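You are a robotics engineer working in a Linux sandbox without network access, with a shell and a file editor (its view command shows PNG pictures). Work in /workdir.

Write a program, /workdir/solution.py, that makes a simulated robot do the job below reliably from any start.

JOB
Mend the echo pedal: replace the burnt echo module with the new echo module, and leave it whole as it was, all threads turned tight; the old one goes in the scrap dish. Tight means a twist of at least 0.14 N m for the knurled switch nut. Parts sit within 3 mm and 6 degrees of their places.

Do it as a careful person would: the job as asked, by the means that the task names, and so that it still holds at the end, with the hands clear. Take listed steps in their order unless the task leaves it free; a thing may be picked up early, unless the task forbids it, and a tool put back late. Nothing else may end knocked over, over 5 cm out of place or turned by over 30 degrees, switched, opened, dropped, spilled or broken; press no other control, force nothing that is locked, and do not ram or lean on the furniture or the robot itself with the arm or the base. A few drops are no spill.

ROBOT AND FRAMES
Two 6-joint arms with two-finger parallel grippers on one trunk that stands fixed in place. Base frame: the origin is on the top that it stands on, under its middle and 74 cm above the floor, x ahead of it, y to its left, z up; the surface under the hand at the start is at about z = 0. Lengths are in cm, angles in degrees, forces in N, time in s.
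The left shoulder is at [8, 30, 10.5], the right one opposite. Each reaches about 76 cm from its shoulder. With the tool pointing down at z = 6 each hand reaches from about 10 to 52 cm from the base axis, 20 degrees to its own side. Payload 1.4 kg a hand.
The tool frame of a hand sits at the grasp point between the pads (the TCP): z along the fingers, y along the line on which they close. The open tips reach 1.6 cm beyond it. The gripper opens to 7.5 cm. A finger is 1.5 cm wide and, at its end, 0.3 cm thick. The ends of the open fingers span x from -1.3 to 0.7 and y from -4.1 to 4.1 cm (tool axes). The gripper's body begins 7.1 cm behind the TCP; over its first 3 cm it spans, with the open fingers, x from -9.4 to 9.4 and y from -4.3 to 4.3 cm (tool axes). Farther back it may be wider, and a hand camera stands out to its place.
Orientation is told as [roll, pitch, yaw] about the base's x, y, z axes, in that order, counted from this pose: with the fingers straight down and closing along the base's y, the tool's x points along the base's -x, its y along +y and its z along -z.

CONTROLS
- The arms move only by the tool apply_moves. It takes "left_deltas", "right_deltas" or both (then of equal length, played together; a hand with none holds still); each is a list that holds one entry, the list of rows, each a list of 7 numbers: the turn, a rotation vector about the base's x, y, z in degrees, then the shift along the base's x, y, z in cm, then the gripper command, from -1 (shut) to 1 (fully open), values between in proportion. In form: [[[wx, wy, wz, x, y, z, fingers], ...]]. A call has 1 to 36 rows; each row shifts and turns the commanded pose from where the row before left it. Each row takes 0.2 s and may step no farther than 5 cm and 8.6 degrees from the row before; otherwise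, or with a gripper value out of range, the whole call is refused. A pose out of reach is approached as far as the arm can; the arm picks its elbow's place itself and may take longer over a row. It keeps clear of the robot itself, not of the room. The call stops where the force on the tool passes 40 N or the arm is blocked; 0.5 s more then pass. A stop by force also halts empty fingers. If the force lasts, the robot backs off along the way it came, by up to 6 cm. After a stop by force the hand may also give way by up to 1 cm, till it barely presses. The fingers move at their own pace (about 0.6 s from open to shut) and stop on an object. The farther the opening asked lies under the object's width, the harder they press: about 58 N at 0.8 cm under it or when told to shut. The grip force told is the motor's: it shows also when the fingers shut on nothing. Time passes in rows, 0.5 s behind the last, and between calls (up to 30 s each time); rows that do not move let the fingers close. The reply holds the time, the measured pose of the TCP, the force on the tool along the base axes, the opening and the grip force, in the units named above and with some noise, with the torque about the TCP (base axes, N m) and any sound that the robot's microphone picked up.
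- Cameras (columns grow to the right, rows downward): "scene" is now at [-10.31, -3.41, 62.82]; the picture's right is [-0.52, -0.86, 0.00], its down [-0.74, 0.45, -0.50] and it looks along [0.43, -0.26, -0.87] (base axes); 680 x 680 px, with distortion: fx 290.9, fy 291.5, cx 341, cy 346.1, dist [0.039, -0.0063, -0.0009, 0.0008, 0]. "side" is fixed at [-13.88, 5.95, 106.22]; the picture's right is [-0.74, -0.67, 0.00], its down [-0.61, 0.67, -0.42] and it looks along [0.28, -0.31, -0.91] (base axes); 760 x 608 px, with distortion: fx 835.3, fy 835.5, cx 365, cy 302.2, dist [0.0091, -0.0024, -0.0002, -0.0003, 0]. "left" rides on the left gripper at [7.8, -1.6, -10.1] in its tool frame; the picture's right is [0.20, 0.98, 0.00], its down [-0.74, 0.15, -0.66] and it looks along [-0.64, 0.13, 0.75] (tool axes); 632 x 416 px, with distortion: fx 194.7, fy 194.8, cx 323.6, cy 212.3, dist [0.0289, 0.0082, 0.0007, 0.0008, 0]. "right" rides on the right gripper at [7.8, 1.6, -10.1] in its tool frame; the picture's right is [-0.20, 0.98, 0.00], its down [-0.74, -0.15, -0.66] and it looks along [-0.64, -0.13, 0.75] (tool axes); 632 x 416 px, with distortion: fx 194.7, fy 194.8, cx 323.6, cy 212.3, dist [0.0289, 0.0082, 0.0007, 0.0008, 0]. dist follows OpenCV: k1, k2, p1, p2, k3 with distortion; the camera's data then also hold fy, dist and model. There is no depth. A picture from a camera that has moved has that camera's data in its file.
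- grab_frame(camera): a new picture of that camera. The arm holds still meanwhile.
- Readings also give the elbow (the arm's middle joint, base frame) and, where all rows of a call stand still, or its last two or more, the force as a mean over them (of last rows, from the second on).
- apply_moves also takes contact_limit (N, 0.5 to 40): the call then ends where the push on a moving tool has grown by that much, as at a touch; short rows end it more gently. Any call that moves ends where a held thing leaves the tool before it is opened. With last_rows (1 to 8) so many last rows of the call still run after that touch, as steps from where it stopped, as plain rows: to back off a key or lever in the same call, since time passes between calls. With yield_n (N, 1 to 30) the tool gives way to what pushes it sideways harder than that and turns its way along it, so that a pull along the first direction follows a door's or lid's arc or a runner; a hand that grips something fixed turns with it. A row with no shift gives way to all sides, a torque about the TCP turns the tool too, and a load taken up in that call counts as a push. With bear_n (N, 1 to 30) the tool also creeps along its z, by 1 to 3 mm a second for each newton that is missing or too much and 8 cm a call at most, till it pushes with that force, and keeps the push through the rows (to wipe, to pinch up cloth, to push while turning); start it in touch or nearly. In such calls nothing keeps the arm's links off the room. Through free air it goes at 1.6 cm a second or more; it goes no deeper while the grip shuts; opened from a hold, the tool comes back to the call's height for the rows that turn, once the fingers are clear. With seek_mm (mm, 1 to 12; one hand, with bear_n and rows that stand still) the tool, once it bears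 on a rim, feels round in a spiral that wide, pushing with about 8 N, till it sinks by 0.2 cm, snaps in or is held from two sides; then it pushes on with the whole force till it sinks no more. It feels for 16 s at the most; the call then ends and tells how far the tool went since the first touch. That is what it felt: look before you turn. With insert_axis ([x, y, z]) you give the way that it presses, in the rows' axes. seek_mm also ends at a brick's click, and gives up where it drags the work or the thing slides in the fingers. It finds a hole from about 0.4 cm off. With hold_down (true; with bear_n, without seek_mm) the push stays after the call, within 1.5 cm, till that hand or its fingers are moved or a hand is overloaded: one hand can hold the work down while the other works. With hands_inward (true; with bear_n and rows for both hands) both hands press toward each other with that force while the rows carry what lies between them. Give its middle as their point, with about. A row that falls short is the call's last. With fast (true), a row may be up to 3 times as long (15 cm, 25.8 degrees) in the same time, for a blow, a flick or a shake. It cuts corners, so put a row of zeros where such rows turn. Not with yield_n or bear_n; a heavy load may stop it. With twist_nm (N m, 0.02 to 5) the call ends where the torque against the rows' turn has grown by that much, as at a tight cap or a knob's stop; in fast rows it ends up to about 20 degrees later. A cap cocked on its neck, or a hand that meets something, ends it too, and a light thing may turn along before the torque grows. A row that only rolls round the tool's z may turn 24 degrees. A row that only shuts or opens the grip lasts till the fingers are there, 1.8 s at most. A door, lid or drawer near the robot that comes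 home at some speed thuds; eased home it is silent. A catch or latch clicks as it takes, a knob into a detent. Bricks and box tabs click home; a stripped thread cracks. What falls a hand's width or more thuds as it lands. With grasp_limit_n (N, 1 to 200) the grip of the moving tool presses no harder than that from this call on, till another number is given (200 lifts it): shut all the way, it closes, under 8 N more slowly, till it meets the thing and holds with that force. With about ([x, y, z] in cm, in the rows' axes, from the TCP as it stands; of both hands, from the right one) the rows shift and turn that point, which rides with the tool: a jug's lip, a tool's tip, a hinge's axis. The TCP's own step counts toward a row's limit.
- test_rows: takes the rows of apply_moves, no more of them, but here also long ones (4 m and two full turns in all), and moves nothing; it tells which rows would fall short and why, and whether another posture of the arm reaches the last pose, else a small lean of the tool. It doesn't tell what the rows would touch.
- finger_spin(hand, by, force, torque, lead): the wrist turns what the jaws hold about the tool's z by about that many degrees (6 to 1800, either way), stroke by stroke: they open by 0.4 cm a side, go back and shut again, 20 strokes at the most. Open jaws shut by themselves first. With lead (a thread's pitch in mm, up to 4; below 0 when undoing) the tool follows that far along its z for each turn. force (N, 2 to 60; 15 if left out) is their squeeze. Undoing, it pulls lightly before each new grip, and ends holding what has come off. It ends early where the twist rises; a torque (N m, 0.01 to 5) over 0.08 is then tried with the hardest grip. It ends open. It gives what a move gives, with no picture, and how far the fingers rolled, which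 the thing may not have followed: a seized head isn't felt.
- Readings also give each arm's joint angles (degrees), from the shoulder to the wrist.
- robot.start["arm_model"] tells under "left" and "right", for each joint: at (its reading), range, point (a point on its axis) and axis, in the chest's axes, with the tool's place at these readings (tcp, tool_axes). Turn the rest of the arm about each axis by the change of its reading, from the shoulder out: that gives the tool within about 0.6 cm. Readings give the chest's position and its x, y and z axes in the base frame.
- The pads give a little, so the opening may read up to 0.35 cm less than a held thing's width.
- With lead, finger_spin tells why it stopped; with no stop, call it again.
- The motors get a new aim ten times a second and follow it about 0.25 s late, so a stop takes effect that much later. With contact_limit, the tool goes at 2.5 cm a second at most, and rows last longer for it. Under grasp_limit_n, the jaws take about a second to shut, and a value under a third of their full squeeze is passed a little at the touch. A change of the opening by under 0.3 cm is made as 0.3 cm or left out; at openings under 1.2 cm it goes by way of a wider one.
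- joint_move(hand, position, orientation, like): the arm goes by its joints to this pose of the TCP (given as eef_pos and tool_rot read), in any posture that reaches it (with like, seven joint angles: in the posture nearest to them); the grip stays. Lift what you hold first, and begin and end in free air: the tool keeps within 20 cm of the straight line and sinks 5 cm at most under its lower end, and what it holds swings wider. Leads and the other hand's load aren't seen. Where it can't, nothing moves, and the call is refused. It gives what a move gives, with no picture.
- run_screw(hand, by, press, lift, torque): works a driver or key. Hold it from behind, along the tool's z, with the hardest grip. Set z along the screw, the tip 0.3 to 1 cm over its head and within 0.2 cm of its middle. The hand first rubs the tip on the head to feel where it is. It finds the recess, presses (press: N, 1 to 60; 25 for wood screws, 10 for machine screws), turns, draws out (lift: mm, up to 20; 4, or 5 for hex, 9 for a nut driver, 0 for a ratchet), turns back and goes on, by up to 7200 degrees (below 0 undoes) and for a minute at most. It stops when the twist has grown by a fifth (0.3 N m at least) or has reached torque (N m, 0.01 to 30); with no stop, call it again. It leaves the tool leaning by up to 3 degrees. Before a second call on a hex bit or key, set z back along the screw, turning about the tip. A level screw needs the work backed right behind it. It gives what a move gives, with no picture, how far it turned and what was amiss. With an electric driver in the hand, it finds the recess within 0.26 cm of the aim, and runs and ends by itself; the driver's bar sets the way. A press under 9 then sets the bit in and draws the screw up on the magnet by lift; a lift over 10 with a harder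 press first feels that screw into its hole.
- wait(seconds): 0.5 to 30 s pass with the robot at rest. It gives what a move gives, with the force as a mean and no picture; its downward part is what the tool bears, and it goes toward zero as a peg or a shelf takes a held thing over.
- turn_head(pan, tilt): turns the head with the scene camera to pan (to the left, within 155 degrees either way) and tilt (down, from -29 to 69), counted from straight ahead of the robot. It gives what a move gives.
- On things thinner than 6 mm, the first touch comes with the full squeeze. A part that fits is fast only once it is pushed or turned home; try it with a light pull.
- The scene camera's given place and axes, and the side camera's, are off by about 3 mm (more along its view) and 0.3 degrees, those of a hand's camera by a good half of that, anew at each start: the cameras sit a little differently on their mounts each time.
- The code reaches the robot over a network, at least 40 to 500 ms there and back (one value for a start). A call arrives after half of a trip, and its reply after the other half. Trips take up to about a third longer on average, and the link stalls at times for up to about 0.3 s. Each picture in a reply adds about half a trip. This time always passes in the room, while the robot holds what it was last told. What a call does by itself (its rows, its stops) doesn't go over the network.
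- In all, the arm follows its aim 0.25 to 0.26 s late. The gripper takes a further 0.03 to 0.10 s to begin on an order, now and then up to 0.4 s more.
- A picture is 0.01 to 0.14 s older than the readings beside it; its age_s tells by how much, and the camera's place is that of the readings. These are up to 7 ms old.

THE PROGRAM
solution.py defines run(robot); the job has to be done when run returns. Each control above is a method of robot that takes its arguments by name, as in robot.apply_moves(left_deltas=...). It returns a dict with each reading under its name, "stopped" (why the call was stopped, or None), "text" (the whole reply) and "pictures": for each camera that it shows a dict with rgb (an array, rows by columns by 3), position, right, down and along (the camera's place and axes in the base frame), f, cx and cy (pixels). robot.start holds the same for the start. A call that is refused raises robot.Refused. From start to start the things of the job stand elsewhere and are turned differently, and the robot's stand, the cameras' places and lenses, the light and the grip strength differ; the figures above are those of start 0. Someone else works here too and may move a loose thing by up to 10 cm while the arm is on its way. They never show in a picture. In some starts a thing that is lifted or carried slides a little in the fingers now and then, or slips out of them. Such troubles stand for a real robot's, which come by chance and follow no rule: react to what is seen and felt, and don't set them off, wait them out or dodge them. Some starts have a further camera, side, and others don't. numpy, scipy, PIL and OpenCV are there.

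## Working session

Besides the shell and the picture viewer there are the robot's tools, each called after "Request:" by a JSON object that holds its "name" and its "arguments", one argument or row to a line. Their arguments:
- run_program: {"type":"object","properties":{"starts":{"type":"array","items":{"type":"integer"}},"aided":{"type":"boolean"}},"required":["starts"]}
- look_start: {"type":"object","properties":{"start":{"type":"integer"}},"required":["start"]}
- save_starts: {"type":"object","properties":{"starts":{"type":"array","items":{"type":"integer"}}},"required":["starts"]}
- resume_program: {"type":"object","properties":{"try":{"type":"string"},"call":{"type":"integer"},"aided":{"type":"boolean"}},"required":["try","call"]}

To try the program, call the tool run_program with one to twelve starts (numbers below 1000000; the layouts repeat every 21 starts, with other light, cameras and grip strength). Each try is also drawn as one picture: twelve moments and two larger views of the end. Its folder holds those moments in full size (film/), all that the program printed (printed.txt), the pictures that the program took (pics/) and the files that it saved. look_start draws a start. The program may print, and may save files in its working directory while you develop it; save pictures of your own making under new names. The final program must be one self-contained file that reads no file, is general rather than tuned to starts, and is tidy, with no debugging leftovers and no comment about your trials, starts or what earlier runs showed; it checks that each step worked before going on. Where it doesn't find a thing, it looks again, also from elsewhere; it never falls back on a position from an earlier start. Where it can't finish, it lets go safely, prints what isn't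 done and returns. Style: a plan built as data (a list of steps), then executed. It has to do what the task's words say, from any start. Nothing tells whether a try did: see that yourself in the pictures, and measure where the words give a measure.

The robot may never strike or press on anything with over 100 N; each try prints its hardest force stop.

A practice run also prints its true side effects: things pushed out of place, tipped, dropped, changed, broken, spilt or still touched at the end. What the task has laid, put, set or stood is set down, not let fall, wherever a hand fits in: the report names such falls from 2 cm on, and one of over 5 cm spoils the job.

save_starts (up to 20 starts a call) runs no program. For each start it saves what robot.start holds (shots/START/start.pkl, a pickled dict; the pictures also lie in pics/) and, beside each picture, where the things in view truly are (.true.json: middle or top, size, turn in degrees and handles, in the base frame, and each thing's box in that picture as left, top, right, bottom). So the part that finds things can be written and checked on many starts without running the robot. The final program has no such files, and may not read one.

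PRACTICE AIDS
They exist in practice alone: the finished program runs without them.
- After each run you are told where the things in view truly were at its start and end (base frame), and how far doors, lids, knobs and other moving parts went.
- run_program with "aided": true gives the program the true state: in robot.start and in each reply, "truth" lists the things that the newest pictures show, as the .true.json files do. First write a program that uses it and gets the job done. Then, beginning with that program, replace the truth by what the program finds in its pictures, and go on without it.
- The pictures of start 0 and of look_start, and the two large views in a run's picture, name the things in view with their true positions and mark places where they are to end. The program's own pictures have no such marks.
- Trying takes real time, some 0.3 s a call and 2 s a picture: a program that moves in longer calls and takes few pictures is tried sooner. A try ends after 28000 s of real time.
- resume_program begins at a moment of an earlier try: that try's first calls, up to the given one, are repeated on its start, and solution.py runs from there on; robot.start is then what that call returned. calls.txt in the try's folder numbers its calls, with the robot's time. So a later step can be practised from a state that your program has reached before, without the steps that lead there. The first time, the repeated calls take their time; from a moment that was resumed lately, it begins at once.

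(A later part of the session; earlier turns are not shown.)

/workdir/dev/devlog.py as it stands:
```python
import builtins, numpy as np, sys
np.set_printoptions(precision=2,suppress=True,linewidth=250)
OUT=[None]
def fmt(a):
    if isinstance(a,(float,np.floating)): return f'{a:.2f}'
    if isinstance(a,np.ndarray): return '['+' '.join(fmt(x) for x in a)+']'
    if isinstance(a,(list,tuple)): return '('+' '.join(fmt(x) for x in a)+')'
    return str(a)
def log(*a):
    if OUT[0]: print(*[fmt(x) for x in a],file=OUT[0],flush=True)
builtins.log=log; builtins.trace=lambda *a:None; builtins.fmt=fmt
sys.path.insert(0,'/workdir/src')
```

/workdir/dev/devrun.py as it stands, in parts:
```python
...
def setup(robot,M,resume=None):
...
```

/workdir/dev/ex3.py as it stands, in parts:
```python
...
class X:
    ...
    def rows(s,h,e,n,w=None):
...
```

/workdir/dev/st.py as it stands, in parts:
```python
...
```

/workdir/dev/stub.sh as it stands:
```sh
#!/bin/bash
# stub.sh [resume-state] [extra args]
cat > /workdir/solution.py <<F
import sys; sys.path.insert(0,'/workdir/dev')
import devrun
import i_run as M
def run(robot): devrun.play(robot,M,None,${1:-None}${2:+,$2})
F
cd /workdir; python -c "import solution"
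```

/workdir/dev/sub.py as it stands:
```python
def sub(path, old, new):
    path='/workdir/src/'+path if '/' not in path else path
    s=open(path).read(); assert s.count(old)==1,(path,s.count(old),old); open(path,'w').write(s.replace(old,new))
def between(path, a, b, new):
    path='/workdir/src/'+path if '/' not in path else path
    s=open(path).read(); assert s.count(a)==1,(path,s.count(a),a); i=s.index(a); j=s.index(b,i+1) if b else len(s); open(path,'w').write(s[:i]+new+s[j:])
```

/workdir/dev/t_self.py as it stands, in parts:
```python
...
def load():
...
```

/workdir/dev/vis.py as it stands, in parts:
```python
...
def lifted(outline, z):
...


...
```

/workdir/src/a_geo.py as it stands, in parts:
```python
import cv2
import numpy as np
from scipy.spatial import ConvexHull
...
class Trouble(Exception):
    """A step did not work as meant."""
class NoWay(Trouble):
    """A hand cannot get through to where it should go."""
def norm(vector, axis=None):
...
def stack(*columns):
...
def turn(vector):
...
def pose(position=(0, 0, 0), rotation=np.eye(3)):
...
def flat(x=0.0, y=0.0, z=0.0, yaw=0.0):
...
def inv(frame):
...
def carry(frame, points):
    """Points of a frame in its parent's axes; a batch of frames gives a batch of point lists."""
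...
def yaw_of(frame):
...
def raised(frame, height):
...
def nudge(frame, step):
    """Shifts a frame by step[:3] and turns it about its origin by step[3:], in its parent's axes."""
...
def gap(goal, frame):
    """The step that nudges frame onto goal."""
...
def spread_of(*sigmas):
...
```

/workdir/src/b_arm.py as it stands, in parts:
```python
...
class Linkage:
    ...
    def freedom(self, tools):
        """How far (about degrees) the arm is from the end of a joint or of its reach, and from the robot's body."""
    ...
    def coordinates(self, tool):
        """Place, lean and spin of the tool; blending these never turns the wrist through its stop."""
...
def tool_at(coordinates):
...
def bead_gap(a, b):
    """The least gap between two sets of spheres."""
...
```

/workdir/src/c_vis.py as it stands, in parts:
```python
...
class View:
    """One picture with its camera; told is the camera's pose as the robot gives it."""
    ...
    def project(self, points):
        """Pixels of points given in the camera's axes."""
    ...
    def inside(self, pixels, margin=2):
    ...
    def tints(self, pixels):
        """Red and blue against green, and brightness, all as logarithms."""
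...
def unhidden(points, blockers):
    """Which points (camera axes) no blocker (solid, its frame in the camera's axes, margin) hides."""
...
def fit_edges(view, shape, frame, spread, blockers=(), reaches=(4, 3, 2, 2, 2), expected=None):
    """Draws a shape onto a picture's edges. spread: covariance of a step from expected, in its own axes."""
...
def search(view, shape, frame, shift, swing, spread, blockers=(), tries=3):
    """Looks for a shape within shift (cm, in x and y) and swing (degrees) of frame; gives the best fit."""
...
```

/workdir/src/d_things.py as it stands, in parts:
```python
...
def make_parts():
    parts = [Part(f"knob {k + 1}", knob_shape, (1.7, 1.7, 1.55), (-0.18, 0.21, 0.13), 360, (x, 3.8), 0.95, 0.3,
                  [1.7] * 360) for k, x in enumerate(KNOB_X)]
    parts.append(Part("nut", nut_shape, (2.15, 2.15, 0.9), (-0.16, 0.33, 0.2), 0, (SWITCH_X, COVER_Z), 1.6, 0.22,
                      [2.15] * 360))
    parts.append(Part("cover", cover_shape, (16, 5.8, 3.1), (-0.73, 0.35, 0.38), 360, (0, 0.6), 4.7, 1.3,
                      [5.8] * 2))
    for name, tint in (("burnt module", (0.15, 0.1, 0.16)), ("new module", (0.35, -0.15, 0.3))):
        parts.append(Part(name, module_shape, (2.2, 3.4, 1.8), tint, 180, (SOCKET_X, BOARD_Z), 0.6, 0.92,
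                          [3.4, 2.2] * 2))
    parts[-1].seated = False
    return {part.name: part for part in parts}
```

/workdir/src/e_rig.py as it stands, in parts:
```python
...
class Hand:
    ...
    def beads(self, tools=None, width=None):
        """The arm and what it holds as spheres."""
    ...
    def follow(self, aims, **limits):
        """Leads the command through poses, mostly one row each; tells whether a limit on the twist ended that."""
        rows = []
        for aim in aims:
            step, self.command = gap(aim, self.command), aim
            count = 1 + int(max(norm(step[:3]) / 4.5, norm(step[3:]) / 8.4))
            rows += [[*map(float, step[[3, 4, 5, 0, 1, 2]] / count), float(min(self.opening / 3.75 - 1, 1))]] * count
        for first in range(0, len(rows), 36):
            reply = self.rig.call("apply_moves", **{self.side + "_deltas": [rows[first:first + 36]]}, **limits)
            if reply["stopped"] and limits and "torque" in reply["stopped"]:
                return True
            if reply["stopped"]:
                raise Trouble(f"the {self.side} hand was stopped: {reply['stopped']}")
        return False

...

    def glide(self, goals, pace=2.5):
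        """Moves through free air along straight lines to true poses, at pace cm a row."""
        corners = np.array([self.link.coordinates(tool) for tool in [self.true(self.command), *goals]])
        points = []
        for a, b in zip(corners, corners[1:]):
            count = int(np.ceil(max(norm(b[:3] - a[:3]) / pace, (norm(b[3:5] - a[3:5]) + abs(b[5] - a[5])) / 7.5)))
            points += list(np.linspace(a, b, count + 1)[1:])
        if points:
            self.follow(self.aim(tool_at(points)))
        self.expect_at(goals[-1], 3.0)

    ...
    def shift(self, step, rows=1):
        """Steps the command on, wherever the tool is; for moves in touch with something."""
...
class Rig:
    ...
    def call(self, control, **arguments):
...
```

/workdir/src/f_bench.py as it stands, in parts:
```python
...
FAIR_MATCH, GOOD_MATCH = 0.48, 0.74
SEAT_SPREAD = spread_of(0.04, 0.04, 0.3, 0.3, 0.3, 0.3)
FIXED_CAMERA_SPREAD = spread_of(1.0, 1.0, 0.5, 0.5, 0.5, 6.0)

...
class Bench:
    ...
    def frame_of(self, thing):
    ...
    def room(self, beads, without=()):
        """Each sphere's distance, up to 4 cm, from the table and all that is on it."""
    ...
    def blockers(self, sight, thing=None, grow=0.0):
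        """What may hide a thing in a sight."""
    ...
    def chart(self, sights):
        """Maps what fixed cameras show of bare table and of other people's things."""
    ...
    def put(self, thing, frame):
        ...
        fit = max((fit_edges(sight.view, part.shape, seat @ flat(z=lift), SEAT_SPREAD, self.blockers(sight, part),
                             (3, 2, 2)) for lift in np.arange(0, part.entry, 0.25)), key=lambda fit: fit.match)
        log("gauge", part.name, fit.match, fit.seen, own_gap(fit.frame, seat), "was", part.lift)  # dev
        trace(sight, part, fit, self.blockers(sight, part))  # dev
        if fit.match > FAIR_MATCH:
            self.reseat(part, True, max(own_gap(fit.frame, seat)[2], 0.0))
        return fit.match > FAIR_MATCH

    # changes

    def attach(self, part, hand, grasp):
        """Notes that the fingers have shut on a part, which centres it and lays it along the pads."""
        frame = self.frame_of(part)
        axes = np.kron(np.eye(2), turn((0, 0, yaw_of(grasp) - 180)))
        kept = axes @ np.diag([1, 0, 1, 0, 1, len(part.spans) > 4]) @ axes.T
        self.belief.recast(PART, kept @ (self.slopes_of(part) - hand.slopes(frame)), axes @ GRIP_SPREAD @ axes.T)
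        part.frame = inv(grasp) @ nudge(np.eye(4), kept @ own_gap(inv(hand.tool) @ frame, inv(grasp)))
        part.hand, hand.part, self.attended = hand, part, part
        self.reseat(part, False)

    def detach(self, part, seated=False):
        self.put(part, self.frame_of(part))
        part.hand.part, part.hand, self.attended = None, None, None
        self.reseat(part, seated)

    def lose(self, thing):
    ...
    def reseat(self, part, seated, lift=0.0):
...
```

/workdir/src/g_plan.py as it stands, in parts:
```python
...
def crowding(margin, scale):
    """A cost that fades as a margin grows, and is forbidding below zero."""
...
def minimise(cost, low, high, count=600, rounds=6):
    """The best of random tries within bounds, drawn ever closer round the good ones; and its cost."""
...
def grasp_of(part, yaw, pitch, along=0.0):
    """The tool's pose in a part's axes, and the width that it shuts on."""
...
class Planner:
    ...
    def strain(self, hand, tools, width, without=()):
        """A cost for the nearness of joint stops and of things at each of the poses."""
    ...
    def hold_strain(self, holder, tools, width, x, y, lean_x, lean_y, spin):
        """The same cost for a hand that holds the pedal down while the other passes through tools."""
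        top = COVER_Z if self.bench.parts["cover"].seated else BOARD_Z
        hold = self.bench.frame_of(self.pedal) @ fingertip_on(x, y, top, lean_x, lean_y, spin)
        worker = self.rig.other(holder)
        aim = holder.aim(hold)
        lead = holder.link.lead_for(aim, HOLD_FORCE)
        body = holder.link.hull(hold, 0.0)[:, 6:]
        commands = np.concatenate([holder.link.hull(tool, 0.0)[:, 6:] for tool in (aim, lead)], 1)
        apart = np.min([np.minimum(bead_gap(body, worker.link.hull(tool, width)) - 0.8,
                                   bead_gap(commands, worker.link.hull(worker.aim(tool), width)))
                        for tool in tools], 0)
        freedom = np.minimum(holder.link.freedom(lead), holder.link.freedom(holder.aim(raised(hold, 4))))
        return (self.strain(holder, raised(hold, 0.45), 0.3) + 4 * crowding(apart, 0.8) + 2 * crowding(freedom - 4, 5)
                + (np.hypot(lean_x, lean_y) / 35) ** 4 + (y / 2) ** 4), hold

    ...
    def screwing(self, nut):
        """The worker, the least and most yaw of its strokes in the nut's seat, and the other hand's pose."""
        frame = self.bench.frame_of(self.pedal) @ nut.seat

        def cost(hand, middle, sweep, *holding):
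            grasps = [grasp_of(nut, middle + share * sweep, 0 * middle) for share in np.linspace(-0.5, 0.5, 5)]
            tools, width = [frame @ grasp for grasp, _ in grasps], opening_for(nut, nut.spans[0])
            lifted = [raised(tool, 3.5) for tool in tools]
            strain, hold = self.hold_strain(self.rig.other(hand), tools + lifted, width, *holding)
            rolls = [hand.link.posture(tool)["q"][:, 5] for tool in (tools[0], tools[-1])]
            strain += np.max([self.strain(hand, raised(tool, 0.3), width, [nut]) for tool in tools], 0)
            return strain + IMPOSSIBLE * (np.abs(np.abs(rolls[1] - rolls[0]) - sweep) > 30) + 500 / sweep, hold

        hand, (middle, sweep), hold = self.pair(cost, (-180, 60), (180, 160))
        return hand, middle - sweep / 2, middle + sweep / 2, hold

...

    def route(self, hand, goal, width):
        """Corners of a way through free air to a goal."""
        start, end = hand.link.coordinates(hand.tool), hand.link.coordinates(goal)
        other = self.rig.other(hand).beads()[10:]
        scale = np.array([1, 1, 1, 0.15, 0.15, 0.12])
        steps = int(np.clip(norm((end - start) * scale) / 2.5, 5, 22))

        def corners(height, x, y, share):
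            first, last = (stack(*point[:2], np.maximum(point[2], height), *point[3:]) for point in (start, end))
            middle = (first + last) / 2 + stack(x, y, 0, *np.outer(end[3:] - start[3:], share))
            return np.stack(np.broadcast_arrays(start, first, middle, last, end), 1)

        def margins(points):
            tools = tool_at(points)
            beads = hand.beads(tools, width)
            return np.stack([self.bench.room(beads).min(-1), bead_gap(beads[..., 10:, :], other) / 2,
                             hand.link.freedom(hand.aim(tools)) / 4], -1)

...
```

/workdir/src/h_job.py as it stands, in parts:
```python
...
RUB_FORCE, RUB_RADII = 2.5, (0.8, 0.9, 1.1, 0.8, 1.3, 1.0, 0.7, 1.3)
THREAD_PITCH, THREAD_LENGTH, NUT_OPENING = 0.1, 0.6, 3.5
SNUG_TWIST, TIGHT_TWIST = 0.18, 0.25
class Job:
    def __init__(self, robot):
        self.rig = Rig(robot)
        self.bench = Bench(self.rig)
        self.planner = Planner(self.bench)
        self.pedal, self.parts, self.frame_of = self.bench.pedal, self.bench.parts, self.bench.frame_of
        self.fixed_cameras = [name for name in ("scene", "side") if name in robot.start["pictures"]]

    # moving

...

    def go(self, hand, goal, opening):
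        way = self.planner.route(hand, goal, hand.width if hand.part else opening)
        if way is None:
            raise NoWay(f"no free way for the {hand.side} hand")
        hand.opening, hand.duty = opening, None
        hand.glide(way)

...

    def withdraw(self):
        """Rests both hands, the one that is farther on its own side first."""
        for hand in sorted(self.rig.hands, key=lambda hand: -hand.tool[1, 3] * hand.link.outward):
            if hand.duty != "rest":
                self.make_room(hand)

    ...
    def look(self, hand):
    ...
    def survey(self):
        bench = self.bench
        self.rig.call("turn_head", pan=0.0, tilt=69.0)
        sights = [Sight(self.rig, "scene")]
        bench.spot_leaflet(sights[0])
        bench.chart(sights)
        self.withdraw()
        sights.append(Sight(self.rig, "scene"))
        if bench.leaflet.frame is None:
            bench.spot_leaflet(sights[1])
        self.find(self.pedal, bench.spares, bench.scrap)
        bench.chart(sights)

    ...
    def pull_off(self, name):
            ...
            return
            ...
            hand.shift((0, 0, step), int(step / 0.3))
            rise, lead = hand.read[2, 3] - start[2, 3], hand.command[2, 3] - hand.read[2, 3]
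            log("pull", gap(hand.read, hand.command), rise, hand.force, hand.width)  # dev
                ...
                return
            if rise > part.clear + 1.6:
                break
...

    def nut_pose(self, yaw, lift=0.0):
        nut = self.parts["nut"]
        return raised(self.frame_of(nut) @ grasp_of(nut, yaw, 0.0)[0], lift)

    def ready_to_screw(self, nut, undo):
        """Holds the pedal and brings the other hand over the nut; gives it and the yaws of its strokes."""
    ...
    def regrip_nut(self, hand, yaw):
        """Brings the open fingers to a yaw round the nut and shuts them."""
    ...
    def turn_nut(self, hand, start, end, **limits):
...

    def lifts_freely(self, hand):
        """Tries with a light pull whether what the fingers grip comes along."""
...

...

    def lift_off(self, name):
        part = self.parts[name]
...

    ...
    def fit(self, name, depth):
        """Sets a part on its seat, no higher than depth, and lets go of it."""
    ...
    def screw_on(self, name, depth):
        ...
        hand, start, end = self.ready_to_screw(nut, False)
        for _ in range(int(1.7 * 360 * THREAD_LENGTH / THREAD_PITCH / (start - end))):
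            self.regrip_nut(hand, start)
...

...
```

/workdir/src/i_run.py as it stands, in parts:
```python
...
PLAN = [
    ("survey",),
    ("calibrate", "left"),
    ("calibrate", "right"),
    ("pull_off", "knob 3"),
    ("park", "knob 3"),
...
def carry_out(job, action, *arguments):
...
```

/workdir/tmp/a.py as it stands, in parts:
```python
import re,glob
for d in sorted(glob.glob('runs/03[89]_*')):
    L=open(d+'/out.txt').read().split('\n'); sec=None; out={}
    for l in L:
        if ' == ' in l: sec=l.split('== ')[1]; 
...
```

View /workdir/tmp/v.png

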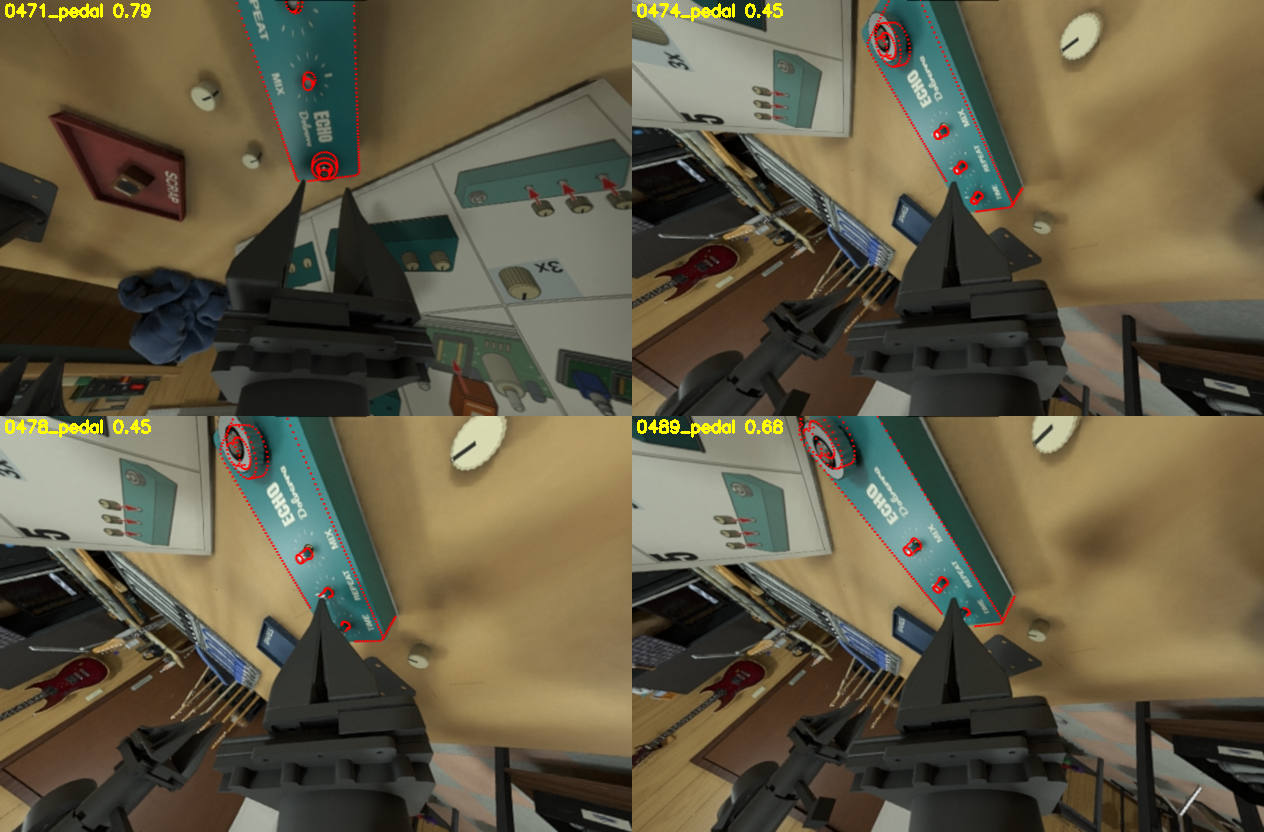

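```bash
cd /workdir; grep -h "out of reach" runs/03[89]*/out.txt | sed 's/.*!! //; s/[0-9.]\+/N/g' | sort | uniq -c | sort -rn | head; cat > tmp/e.py <<'E'
import sys; sys.path.insert(0,'dev')
from sub import *
sub('a_geo.py','import cv2\n','import re\n\nimport cv2\n')
between('e_rig.py','''        rows = []
        for aim in aims:''','''    def glide(''','''        rows, commands = [], [self.command]
        for aim in aims:
            step = gap(aim, commands[-1])
            count = 1 + int(max(norm(step[:3]) / 4.5, norm(step[3:]) / 8.4))
            rows += [[*map(float, step[[3, 4, 5, 0, 1, 2]] / count), float(min(self.opening / 3.75 - 1, 1))]] * count
            commands += list(nudge(commands[-1], np.outer(np.arange(1, count + 1) / count, step)))
        for first in range(0, len(rows), 36):
            reply = self.rig.call("apply_moves", **{self.side + "_deltas": [rows[first:first + 36]]}, **limits)
            if reply["stopped"] and limits and "torque" in reply["stopped"]:
                return True
            if reply["stopped"]:
                raise Trouble(f"the {self.side} hand was {reply['stopped']}")
            short = re.search(r"out of reach.*?row (\\d+)", reply["text"])
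            self.command = commands[min(first + (int(short[1]) - 1 if short else 36), len(rows))]
            if short:
                break
        return False

    def expect_at(self, goal, tolerance):
        self.command, left = self.read, gap(goal, self.tool)
        if norm(left[:3]) > tolerance or norm(left[3:]) > 5 + 4 * tolerance:
            raise NoWay(f"the {self.side} hand did not get to its goal")

''')
# route
sub('g_plan.py','''    def route(self, hand, goal, width):
        """Corners of a way through free air to a goal."""
        start, end = hand.link.coordinates(hand.tool), hand.link.coordinates(goal)
        other = self.rig.other(hand).beads()[10:]
''','''    def route(self, hand, goal, width):
        """Corners of a way through free air to a goal, and by how much it lacks the wanted margins."""
        start, end, other = hand.link.coordinates(hand.tool), hand.link.coordinates(goal), self.rig.other(hand)
        arm, hull = other.beads()[10:], other.link.hull(other.command, other.width)[10:]
''')
between('g_plan.py','''            beads = hand.beads(tools, width)
            return np.stack([self.bench.room''',None,'''            beads, aims = hand.beads(tools, width), hand.aim(tools)
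            apart = np.minimum(bead_gap(beads[..., 10:, :], arm), bead_gap(hand.link.hull(aims, width), hull))
            return stack(self.bench.room(beads).min(-1), apart / 2, hand.link.freedom(aims) / 4)

        at_ends = margins(np.array([start, end]))

        def cost(*numbers):
            way = corners(*numbers)
            points = np.concatenate([np.linspace(way[:, k], way[:, k + 1], count + 1, axis=1)[:, 1:]
                                     for k, count in enumerate((2, steps, steps, 2))], 1)
            wanted = np.minimum(*(margin + 0.15 * norm((points - point) * scale, -1)[..., None] - 0.15
                                  for margin, point in zip(at_ends, (start, end))))
            had = margins(points)
            lack, pinch = ((np.minimum(wanted, most) - had).max((1, 2)).clip(0) for most in (1.3, (1.3, 1.9, 3.0)))
            length = norm(np.diff(way, axis=1) * scale, -1).sum(1)
            return 36 * lack + 4 * pinch + length / 30 + way[:, 2, 2] * (0.3 if hand.part else 0.02), lack, pinch

        heights = np.arange(min(start[2], end[2]), 18.5, 1.0)
        numbers = stack(heights, 0, 0, 0)
        costs, lack, pinch = cost(*numbers.T)
        choice = numbers[np.argmin(costs)]
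        if (lack + pinch / 4)[np.argmin(costs)] > 0.1:
            detour, value = minimise(lambda *a: cost(*a)[0], (heights[0], -18, -18, -0.5), (18, 18, 18, 0.5), 60, 4)
            choice = detour if value < costs.min() else choice
        log("route", hand.side, choice, np.ravel(cost(*choice[:, None])[1:]))  # dev
        return tool_at(corners(*choice[:, None])[0, 1:]), cost(*choice[:, None])[1][0]
''')
sub('g_plan.py','4 * crowding(apart, 0.8)','5 * crowding(apart, 0.9)')
between('h_job.py','''    def go(self, hand, goal, opening):''','''    def withdraw(''','''    def go(self, hand, goal, opening, slack=0.6):
        way, lack = self.planner.route(hand, goal, hand.width if hand.part else opening)
        if lack > slack:
            raise NoWay(f"no free way for the {hand.side} hand")
        hand.opening, hand.duty = opening, None
        hand.glide(way)

    def rest(self, hand, slack=0.6):
        side = hand.link.outward
        self.go(hand, tool_at([*(hand.link.base[:2] + [13, 15 * side]), 15, 0, 0, 50 * side]), hand.opening, slack)
        hand.duty = "rest"

    def make_room(self, hand):
        """Rests a hand; if the other one hems it in, that one leaves first."""
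        try:
            self.rest(hand, 0.15)
        except NoWay:
            with suppress(NoWay):
                self.rest(self.rig.other(hand))
            self.rest(hand)

''')
sub('a_geo.py','import re\n','import re\nfrom contextlib import suppress\n')
sub('h_job.py','''        bench.chart(sights)
        self.withdraw()
''','''        bench.chart(sights)
        for hand in self.rig.hands:
            hand.rise(4.0)
        self.withdraw()
''')
# pull
between('h_job.py','''            rise, lead = hand.read''','''            if rise > part.clear + 1.6''','''            rise = hand.read[2, 3] - start[2, 3]
            log("pull", gap(hand.read, hand.command), rise, hand.force, hand.width)  # dev
            if rise > part.clear + 0.9 and ("pop" in self.rig.heard or self.pedal_stays(hand, part, rise)):
                hand.command = hand.read
                return
''')
sub('h_job.py','''    def nut_pose(self, yaw, lift=0.0):
        nut = self.parts["nut"]
        return raised(self.frame_of(nut) @ grasp_of(nut, yaw, 0.0)[0], lift)
''','''    def pedal_stays(self, hand, part, rise):
        """Tells whether the pedal has stayed on the table under a part that has been lifted."""
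        return self.bench.pedal_lift(self.look(hand), part.seat[0, 3], rise) < rise / 2

    def nut_pose(self, yaw, lift=0.0):
        nut = self.parts["nut"]
        return raised(pose(self.frame_of(nut)[:3, 3]) @ grasp_of(nut, yaw, 0.0)[0], lift)
''')
between('h_job.py','''    def lifts_freely(self, hand):''','''    def lift_off(''','''    def lifts_freely(self, hand, part):
        """Tries with a light pull whether a gripped part has come loose; if so, it stays lifted."""
        start = hand.read[2, 3]
        hand.shift((0, 0, 2.0), 7)
        rise = hand.read[2, 3] - start
        log("lift test", rise)  # dev
        if rise > 0.7 and self.pedal_stays(hand, part, rise):
            self.bench.reseat(part, True, part.lift + rise)
            return True
        hand.shift((0, 0, -2.0), 7)
        return False

    def unscrew(self, name):
        nut = self.parts[name]
        if not nut.seated:
            return
        hand, start, end = self.ready_to_screw(nut, True)
        for _ in range(int(2 * THREAD_ANGLE / (end - start))):
            self.regrip_nut(hand, start)
            before = hand.read
            self.turn_nut(hand, start, end)
            self.unwound += gap(hand.read, before)[5]
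            if self.unwound > THREAD_ANGLE + 60 and self.lifts_freely(hand, nut):
                self.bench.attach(nut, hand, grasp_of(nut, yaw_of(inv(self.frame_of(nut)) @ hand.tool) - 180, 0.0)[0])
                hand.rise(1.5)
                return
        raise Trouble("the nut does not come off")

''')
sub('h_job.py','THREAD_PITCH, THREAD_LENGTH, NUT_OPENING = 0.1, 0.6, 3.5','THREAD_PITCH, THREAD_ANGLE, NUT_OPENING = 0.1, 6 * 360, 3.5')
sub('h_job.py','int(1.7 * 360 * THREAD_LENGTH / THREAD_PITCH / (start - end))','int(1.7 * THREAD_ANGLE / (start - end))')
sub('h_job.py','''if name in robot.start["pictures"]]
''','''if name in robot.start["pictures"]]
        self.unwound = 0.0
''')
sub('g_plan.py','''"""The worker, the least and most yaw of its strokes in the nut's seat, and the other hand's pose."""
        frame = self.bench.frame_of(self.pedal) @ nut.seat
''','''"""The worker, the least and most yaw of its strokes, and the other hand's pose on the pedal."""
        frame = pose((self.bench.frame_of(self.pedal) @ nut.seat)[:3, 3])
''')
sub('g_plan.py','''            strain += np.max([self.strain(hand, raised(tool, 0.3), width, [nut]) for tool in tools], 0)
''','''            strain += np.max([self.strain(hand, raised(tool, 0.3), width, [nut]) for tool in tools], 0)
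''')
sub('f_bench.py','''    # changes
''','''    def pedal_lift(self, sight, x, guess):
        """How far the pedal is off the table at x: not at all, or by about guess, be it level or tipped."""
        frame, heel = inv(sight.camera) @ self.frame_of(self.pedal), -8.0 if x > -1 else 8.0
        tipped = flat(heel) @ pose(rotation=turn((0, np.degrees(guess / (heel - x)), 0))) @ flat(-heel)
        fits = [fit_edges(sight.view, self.pedal.shape, frame @ way, LIFT_SPREAD, self.blockers(sight, self.pedal),
                          (6, 4, 3, 2, 2)) for way in (np.eye(4), tipped, flat(z=guess))]
        log("pedal lift", guess, [(f.match, carry(inv(frame) @ f.frame, (x, 0, 0))[2]) for f in fits])  # dev
        return carry(inv(frame) @ max(fits, key=lambda fit: fit.match).frame, (x, 0, 0))[2]

    # changes
''')
sub('f_bench.py','''FIXED_CAMERA_SPREAD =''','''LIFT_SPREAD = spread_of(0.2, 0.2, 0.1, 1.0, 0.7, 1.0)
FIXED_CAMERA_SPREAD =''')
sub('f_bench.py','''        self.put(part, self.frame_of(part))
        part.hand.part, part.hand, self.attended = None, None, None
        self.reseat(part, seated)
''','''        frame = self.frame_of(part)
        self.put(part, frame)
        part.hand.part, part.hand, self.attended = None, None, None
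        self.reseat(part, seated, max(frame[2, 3] - part.seat[2, 3], 0.0))
''')
E
python tmp/e.py; python - <<'E'
import sys; sys.path[:0]=['/workdir/dev']
from st import *
p=make_parts()['nut']
for y in (0,30,100,-170): print(y,yaw_of(grasp_of(p,y,0.0)[0]))
E
```

```text
     24 apply_moves (right hand out of reach, approached as far as the arm can: row N (row N: the arm would meet the robot's body; short by N cm and N degrees))
     12 apply_moves (right hand out of reach, approached as far as the arm can: row N (row N: the arm would meet the other arm; short by N cm and N degrees))
     11 apply_moves (right hand out of reach, approached as far as the arm can: row N (row N: joint N at its end (N is at the shoulder); short by N cm and N degrees))
      2 apply_moves (left hand out of reach, approached as far as the arm can: row N (row N: the arm would meet the other arm; short by N cm and N degrees))
0 180.0
30 -150.0
100 -80.00000000000001
-170 10.000000000000005
```

```bash
cd /workdir; cat > dev/t_tint.py <<'E'
import sys,glob,pickle; sys.path[:0]=['/workdir/dev']
from st import *
P=make_parts()
def view_of(d):
    v=View.__new__(View); v.rgb=d['rgb']; v.focal=d['focal']; v.centre=d['centre']; v.dist=d['dist']; v.size=np.array(v.rgb.shape[1::-1]); v.image=np.sqrt(v.rgb.astype(np.float32)/255+0.04); v.kept={}; return v
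if __name__=='__main__':
  res={}
  for run in sorted(glob.glob('runs/03[89]_*')):
    for f in sorted(glob.glob(run+'/tr/*')):
        if 'pedal' in f or 'cover' in f: continue
        d=pickle.load(open(f,'rb')); p=P[d['name']]
        if d['match']<0.7 or norm(d['frame'][:3,3])<15.5: continue
        v=view_of(d); g=stack(*np.meshgrid(*[np.linspace(-.3,.3,5)]*2),0.8).reshape(-1,3)*p.size
        a=np.linspace(0,6.28,60); ring=np.vstack([stack(r*np.cos(a),r*np.sin(a),0) for r in (4,6,8)])
        pts=carry(d['frame'],ring); ok=unhidden(pts,d['bl']); px=v.project(pts); ok&=v.inside(px)
        w=v.tints(px[None])[0][ok]; w=w[norm(w[:,:2]-WOOD,1)<0.25]
        if len(w)<60: continue
        t=v.tints(v.project(carry(d['frame'],g))[None])[0]-np.median(w,0)
        res.setdefault(d['name'].split()[0],[]).append(np.r_[np.median(t,0),t[:,:2].std(0),np.median(w,0)[:2]])
  for k,v in res.items():
    v=np.array(v); print(k,len(v)); print(np.percentile(v,[0,10,50,90,100],axis=0).round(2))
E
python dev/t_tint.py
```

```text
knob 128
[[-0.18  0.1  -0.32  0.01  0.01  0.12 -0.44]
 [-0.16  0.15  0.04  0.01  0.01  0.14 -0.41]
 [-0.15  0.18  0.24  0.01  0.02  0.16 -0.36]
 [-0.13  0.2   0.4   0.02  0.04  0.18 -0.33]
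 [-0.08  0.27  0.5   0.03  0.08  0.2  -0.3 ]]
nut 67
[[-0.23  0.08 -1.21  0.02  0.01  0.13 -0.43]
 [-0.21  0.13 -1.02  0.03  0.04  0.14 -0.4 ]
 [-0.16  0.28 -0.64  0.06  0.08  0.16 -0.36]
 [-0.06  0.35  0.03  0.09  0.13  0.18 -0.33]
 [-0.03  0.37  0.43  0.1   0.15  0.21 -0.32]]
burnt 16
[[-0.12  0.09 -1.35  0.07  0.05  0.13 -0.39]
 [-0.11  0.15 -1.33  0.08  0.07  0.14 -0.37]
 [-0.04  0.22 -1.11  0.1   0.1   0.16 -0.35]
 [ 0.02  0.27 -0.82  0.11  0.12  0.18 -0.32]
 [ 0.04  0.28 -0.59  0.14  0.16  0.19 -0.32]]
new 43
[[ 0.09 -0.27 -0.4   0.13  0.17  0.13 -0.42]
 [ 0.14 -0.2  -0.34  0.15  0.18  0.14 -0.4 ]
 [ 0.19 -0.07 -0.12  0.16  0.24  0.16 -0.36]
 [ 0.26  0.01  0.01  0.18  0.28  0.17 -0.33]
 [ 0.3   0.03  0.1   0.19  0.3   0.18 -0.32]]
```

```bash
cd /workdir; python - <<'E'
import sys; sys.path.insert(0,'dev')
from sub import *
sub('d_things.py','(-0.18, 0.21, 0.13)','(-0.15, 0.19, 0.13)')
sub('d_things.py','(-0.16, 0.33, 0.2)','(-0.15, 0.28, 0.2)')
sub('d_things.py','("burnt module", (0.15, 0.1, 0.16))','("burnt module", (0.0, 0.2, 0.2))')
E
cat > solution.py <<'E'
import sys; sys.path.insert(0,'/workdir/dev')
import devrun
import i_run as M
def run(robot):
    job,k=devrun.setup(robot,M,'/workdir/runs/039_start10/state146.pkl'); job.unwound=500.0
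    for step in M.PLAN[9:11]:
        log('==',*step); print(M.carry_out(job,*step))
E
python -c "import solution"
```

```text
(no output)
```

Request:
{"name": "resume_program", "arguments": {
  "try": "039_start10",
  "call": 146,
  "aided": true
}}

```text
start 10: the program ran to its end; ended at 660 s after 237 calls; force stops 0; side effects: none; picture: runs/040_start10/film.png
truly, at the start (base frame, cm): echo pedal base middle [15.5, -16.6, 2.7], turned -88.0 degrees; echo pedal cover middle [15.5, -16.6, 2.2], turned -88.0 degrees; new echo module middle [17.4, 0.7, 1.3], turned -102.0 degrees; knurled switch nut middle [15.7, -22.9, 4.1], turned -88.0 degrees; pedal knob middle [15.2, -10.4, 4.6], turned -88.0 degrees; pedal knob middle [15.3, -13.6, 4.6], turned -88.0 degrees; pedal knob middle [15.5, -16.8, 4.6], turned -88.0 degrees; patch lead middle [34.7, 30.9, 0.7]; power plug middle [46.7, 28.8, 0.9], turned -90.0 degrees; power plug middle [46.7, 32.8, 0.9], turned -90.0 degrees; patch lead middle [34.7, 23.7, 0.7]; power plug middle [46.7, 25.6, 0.9], turned -90.0 degrees; patch lead tray middle [31.2, 30.8, 0.5], turned -90.0 degrees; power plug middle [46.7, 36.0, 0.9], turned -90.0 degrees; patch lead middle [34.7, 38.1, 0.7]; power plug middle [46.7, 21.6, 0.9], turned -90.0 degrees
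truly, at the end (base frame, cm): echo pedal base middle [15.0, -16.5, 2.7], turned -92.0 degrees; echo pedal cover middle [15.1, -16.4, 2.2], turned -92.0 degrees; new echo module middle [17.4, 0.7, 1.3], turned -102.0 degrees; knurled switch nut middle [20.4, -31.7, 0.5], turned -113.0 degrees; pedal knob middle [27.9, -5.7, 0.8], turned -92.0 degrees; pedal knob middle [6.4, -12.3, 0.8], turned -90.0 degrees; pedal knob middle [24.6, -10.7, 0.8], turned -90.0 degrees; scrap dish top [13.6, -46.8, 0.4], turned -104.0 degrees; patch plug middle [24.8, 40.0, 1.1], turned -90.0 degrees; scrap dish middle [13.6, -46.8, 0.7], turned -104.0 degrees; patch plug middle [24.8, 36.0, 1.1], turned -90.0 degrees; patch plug middle [24.8, 32.8, 1.1], turned -90.0 degrees; echo pedal leaflet middle [40.4, -21.9, 13.3], turned -104.0 degrees; patch lead middle [34.7, 38.1, 0.7]; patch plug middle [24.8, 28.8, 1.1], turned -90.0 degrees; patch lead tray middle [31.2, 30.8, 0.5], turned -90.0 degrees
True
True
```

```bash
cd /workdir; grep -E "== |TROUBLE|lift test|pedal lift|TRUTH seat nut|best |!!" runs/040_start10/out.txt | sed 's/believed \[[^ ]* [^ ]* \([^ ]*\) .*true/bel \1 true/; s/abs err.*pedal/pedal/' | cut -c1-150 | tail -34
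```

```text
253    TRUTH seat nut bel 0.35 true [0.00 0.09 0.25 -11.00] tilt 0 pedal [0.77 0.16 0.69] 0
261    TRUTH seat nut bel 0.38 true [0.00 -0.01 0.35 75.00] tilt 0 pedal [0.76 0.17 0.65] 0
269    TRUTH seat nut bel 0.44 true [0.00 0.09 0.35 168.00] tilt 0 pedal [0.76 0.16 0.64] 0
276    TRUTH seat nut bel 0.45 true [0.00 -0.01 0.35 -100.00] tilt 0 pedal [0.75 0.17 0.59] 0
284    TRUTH seat nut bel 0.47 true [0.00 -0.01 0.35 -11.00] tilt 0 pedal [0.74 0.17 0.55] 0
292    TRUTH seat nut bel 0.49 true [0.00 -0.01 0.45 79.00] tilt 0 pedal [0.73 0.17 0.50] 0
298    TRUTH seat nut bel 0.53 true [0.00 -0.00 0.45 169.00] tilt 0 pedal [0.72 0.17 1.46] 0
306    TRUTH seat nut bel 0.56 true [0.00 -0.00 0.45 -100.00] tilt 0 pedal [0.71 0.18 1.42] 0
311 lift test 1.22
312 pedal lift 1.22 ((0.31 0.04) (0.41 1.29) (0.30 1.16))
316    TRUTH seat nut bel 0.54 true [0.00 -0.10 0.45 -10.00] tilt 0 pedal [0.79 0.18 1.29] 0
322 lift test 1.21
323 pedal lift 1.21 ((0.35 0.04) (0.45 1.22) (0.52 1.13))
327    TRUTH seat nut bel 0.58 true [0.00 0.01 0.55 80.00] tilt 0 pedal [0.88 0.18 2.21] 0
328    !! apply_moves (right hand out of reach, approached as far as the arm can: row 1 (row 1: the arm would meet the robot's body; short by 0.3 cm a
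333 lift test 1.08
334 pedal lift 1.08 ((0.36 0.02) (0.47 1.10) (0.33 1.03))
338    TRUTH seat nut bel 0.58 true [0.00 0.01 0.55 169.00] tilt 0 pedal [0.87 0.18 2.13] 0
339    !! apply_moves (right hand out of reach, approached as far as the arm can: row 1 (row 1: the arm would meet the robot's body; short by 0.3 cm a
340    !! apply_moves (right hand out of reach, approached as far as the arm can: row 1 (row 1: the arm would meet the robot's body; short by 0.3 cm a
341    !! apply_moves (right hand out of reach, approached as far as the arm can: row 1 (row 1: the arm would meet the robot's body; short by 0.3 cm a
344 lift test 1.20
345 pedal lift 1.20 ((0.33 0.02) (0.44 1.23) (0.51 1.14))
349    TRUTH seat nut bel 0.60 true [-0.00 0.12 0.55 -99.00] tilt 0 pedal [0.95 0.18 3.01] 0
350    !! apply_moves (right hand out of reach, approached as far as the arm can: row 1 (row 1: the arm would meet the robot's body; short by 0.4 cm a
351    !! apply_moves (right hand out of reach, approached as far as the arm can: row 1 (row 1: the arm would meet the robot's body; short by 0.3 cm a
352    !! apply_moves (right hand out of reach, approached as far as the arm can: row 1 (row 1: the arm would meet the robot's body; short by 0.3 cm a
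355 lift test 1.12
356 pedal lift 1.12 ((0.36 0.02) (0.45 1.13) (0.33 0.97))
359    !! apply_moves (right hand out of reach, approached as far as the arm can: row 13 (row 13: the arm would meet the robot's body; short by 0.1 cm
360    TRUTH seat nut bel 0.61 true [-0.00 0.12 0.55 -10.00] tilt 0 pedal [0.93 0.18 2.94] 0
366 lift test 1.73
367 pedal lift 1.73 ((0.71 -0.05) (0.43 1.63) (0.26 1.72))
368 == park nut
```

```bash
cd /workdir; cat > tmp/e.py <<'E'
import sys; sys.path.insert(0,'dev')
from sub import *
between('f_bench.py','''    def pedal_lift(self''','''    # changes''','''    def stays_down(self, sight, part, rise):
        """Tells whether the pedal has stayed on the table, rather than risen or tipped with a lifted part."""
        frame, x = inv(sight.camera) @ self.frame_of(self.pedal), part.seat[0, 3]
        heel = -8.0 if x > -1 else 8.0
        tipped = flat(heel) @ pose(rotation=turn((0, np.degrees(rise / (heel - x)), 0))) @ flat(-heel)
        fit = max((fit_edges(sight.view, self.pedal.shape, frame @ way, LIFT_SPREAD, self.blockers(sight, self.pedal),
                             (6, 4, 3, 2, 2)) for way in (np.eye(4), tipped, flat(z=rise))), key=lambda fit: fit.match)
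        log("pedal lift", rise, fit.match, carry(inv(frame) @ fit.frame, (x, 0, 0))[2])  # dev
        return fit.match > FAIR_MATCH and carry(inv(frame) @ fit.frame, (x, 0, 0))[2] < rise / 2

''')
between('h_job.py','''    def pedal_stays(self''','''    def nut_pose(''','')
sub('h_job.py','''            if rise > part.clear + 0.9 and ("pop" in self.rig.heard or self.pedal_stays(hand, part, rise)):
''','''            popped = "pop" in self.rig.heard
            if rise > part.clear + 0.9 and (popped or self.bench.stays_down(self.look(hand), part, rise)):
''')
sub('h_job.py','self.pedal_stays(hand, part, rise):','self.bench.stays_down(self.look(hand), part, rise):')
E
python tmp/e.py; dev/stub.sh; cat > dev/sum.sh <<'E'
#!/bin/bash
# sum.sh RUN : troubles and short rows per start
for d in /workdir/runs/$1_start*; do echo "## ${d##*/} short rows: $(grep -c 'out of reach' $d/out.txt)"; grep -E "TROUBLE|Traceback|left the tool" $d/out.txt | cut -c1-${2:-140} | head -${3:-8}; done
E
chmod +x dev/sum.sh
```

```text
(no output)
```

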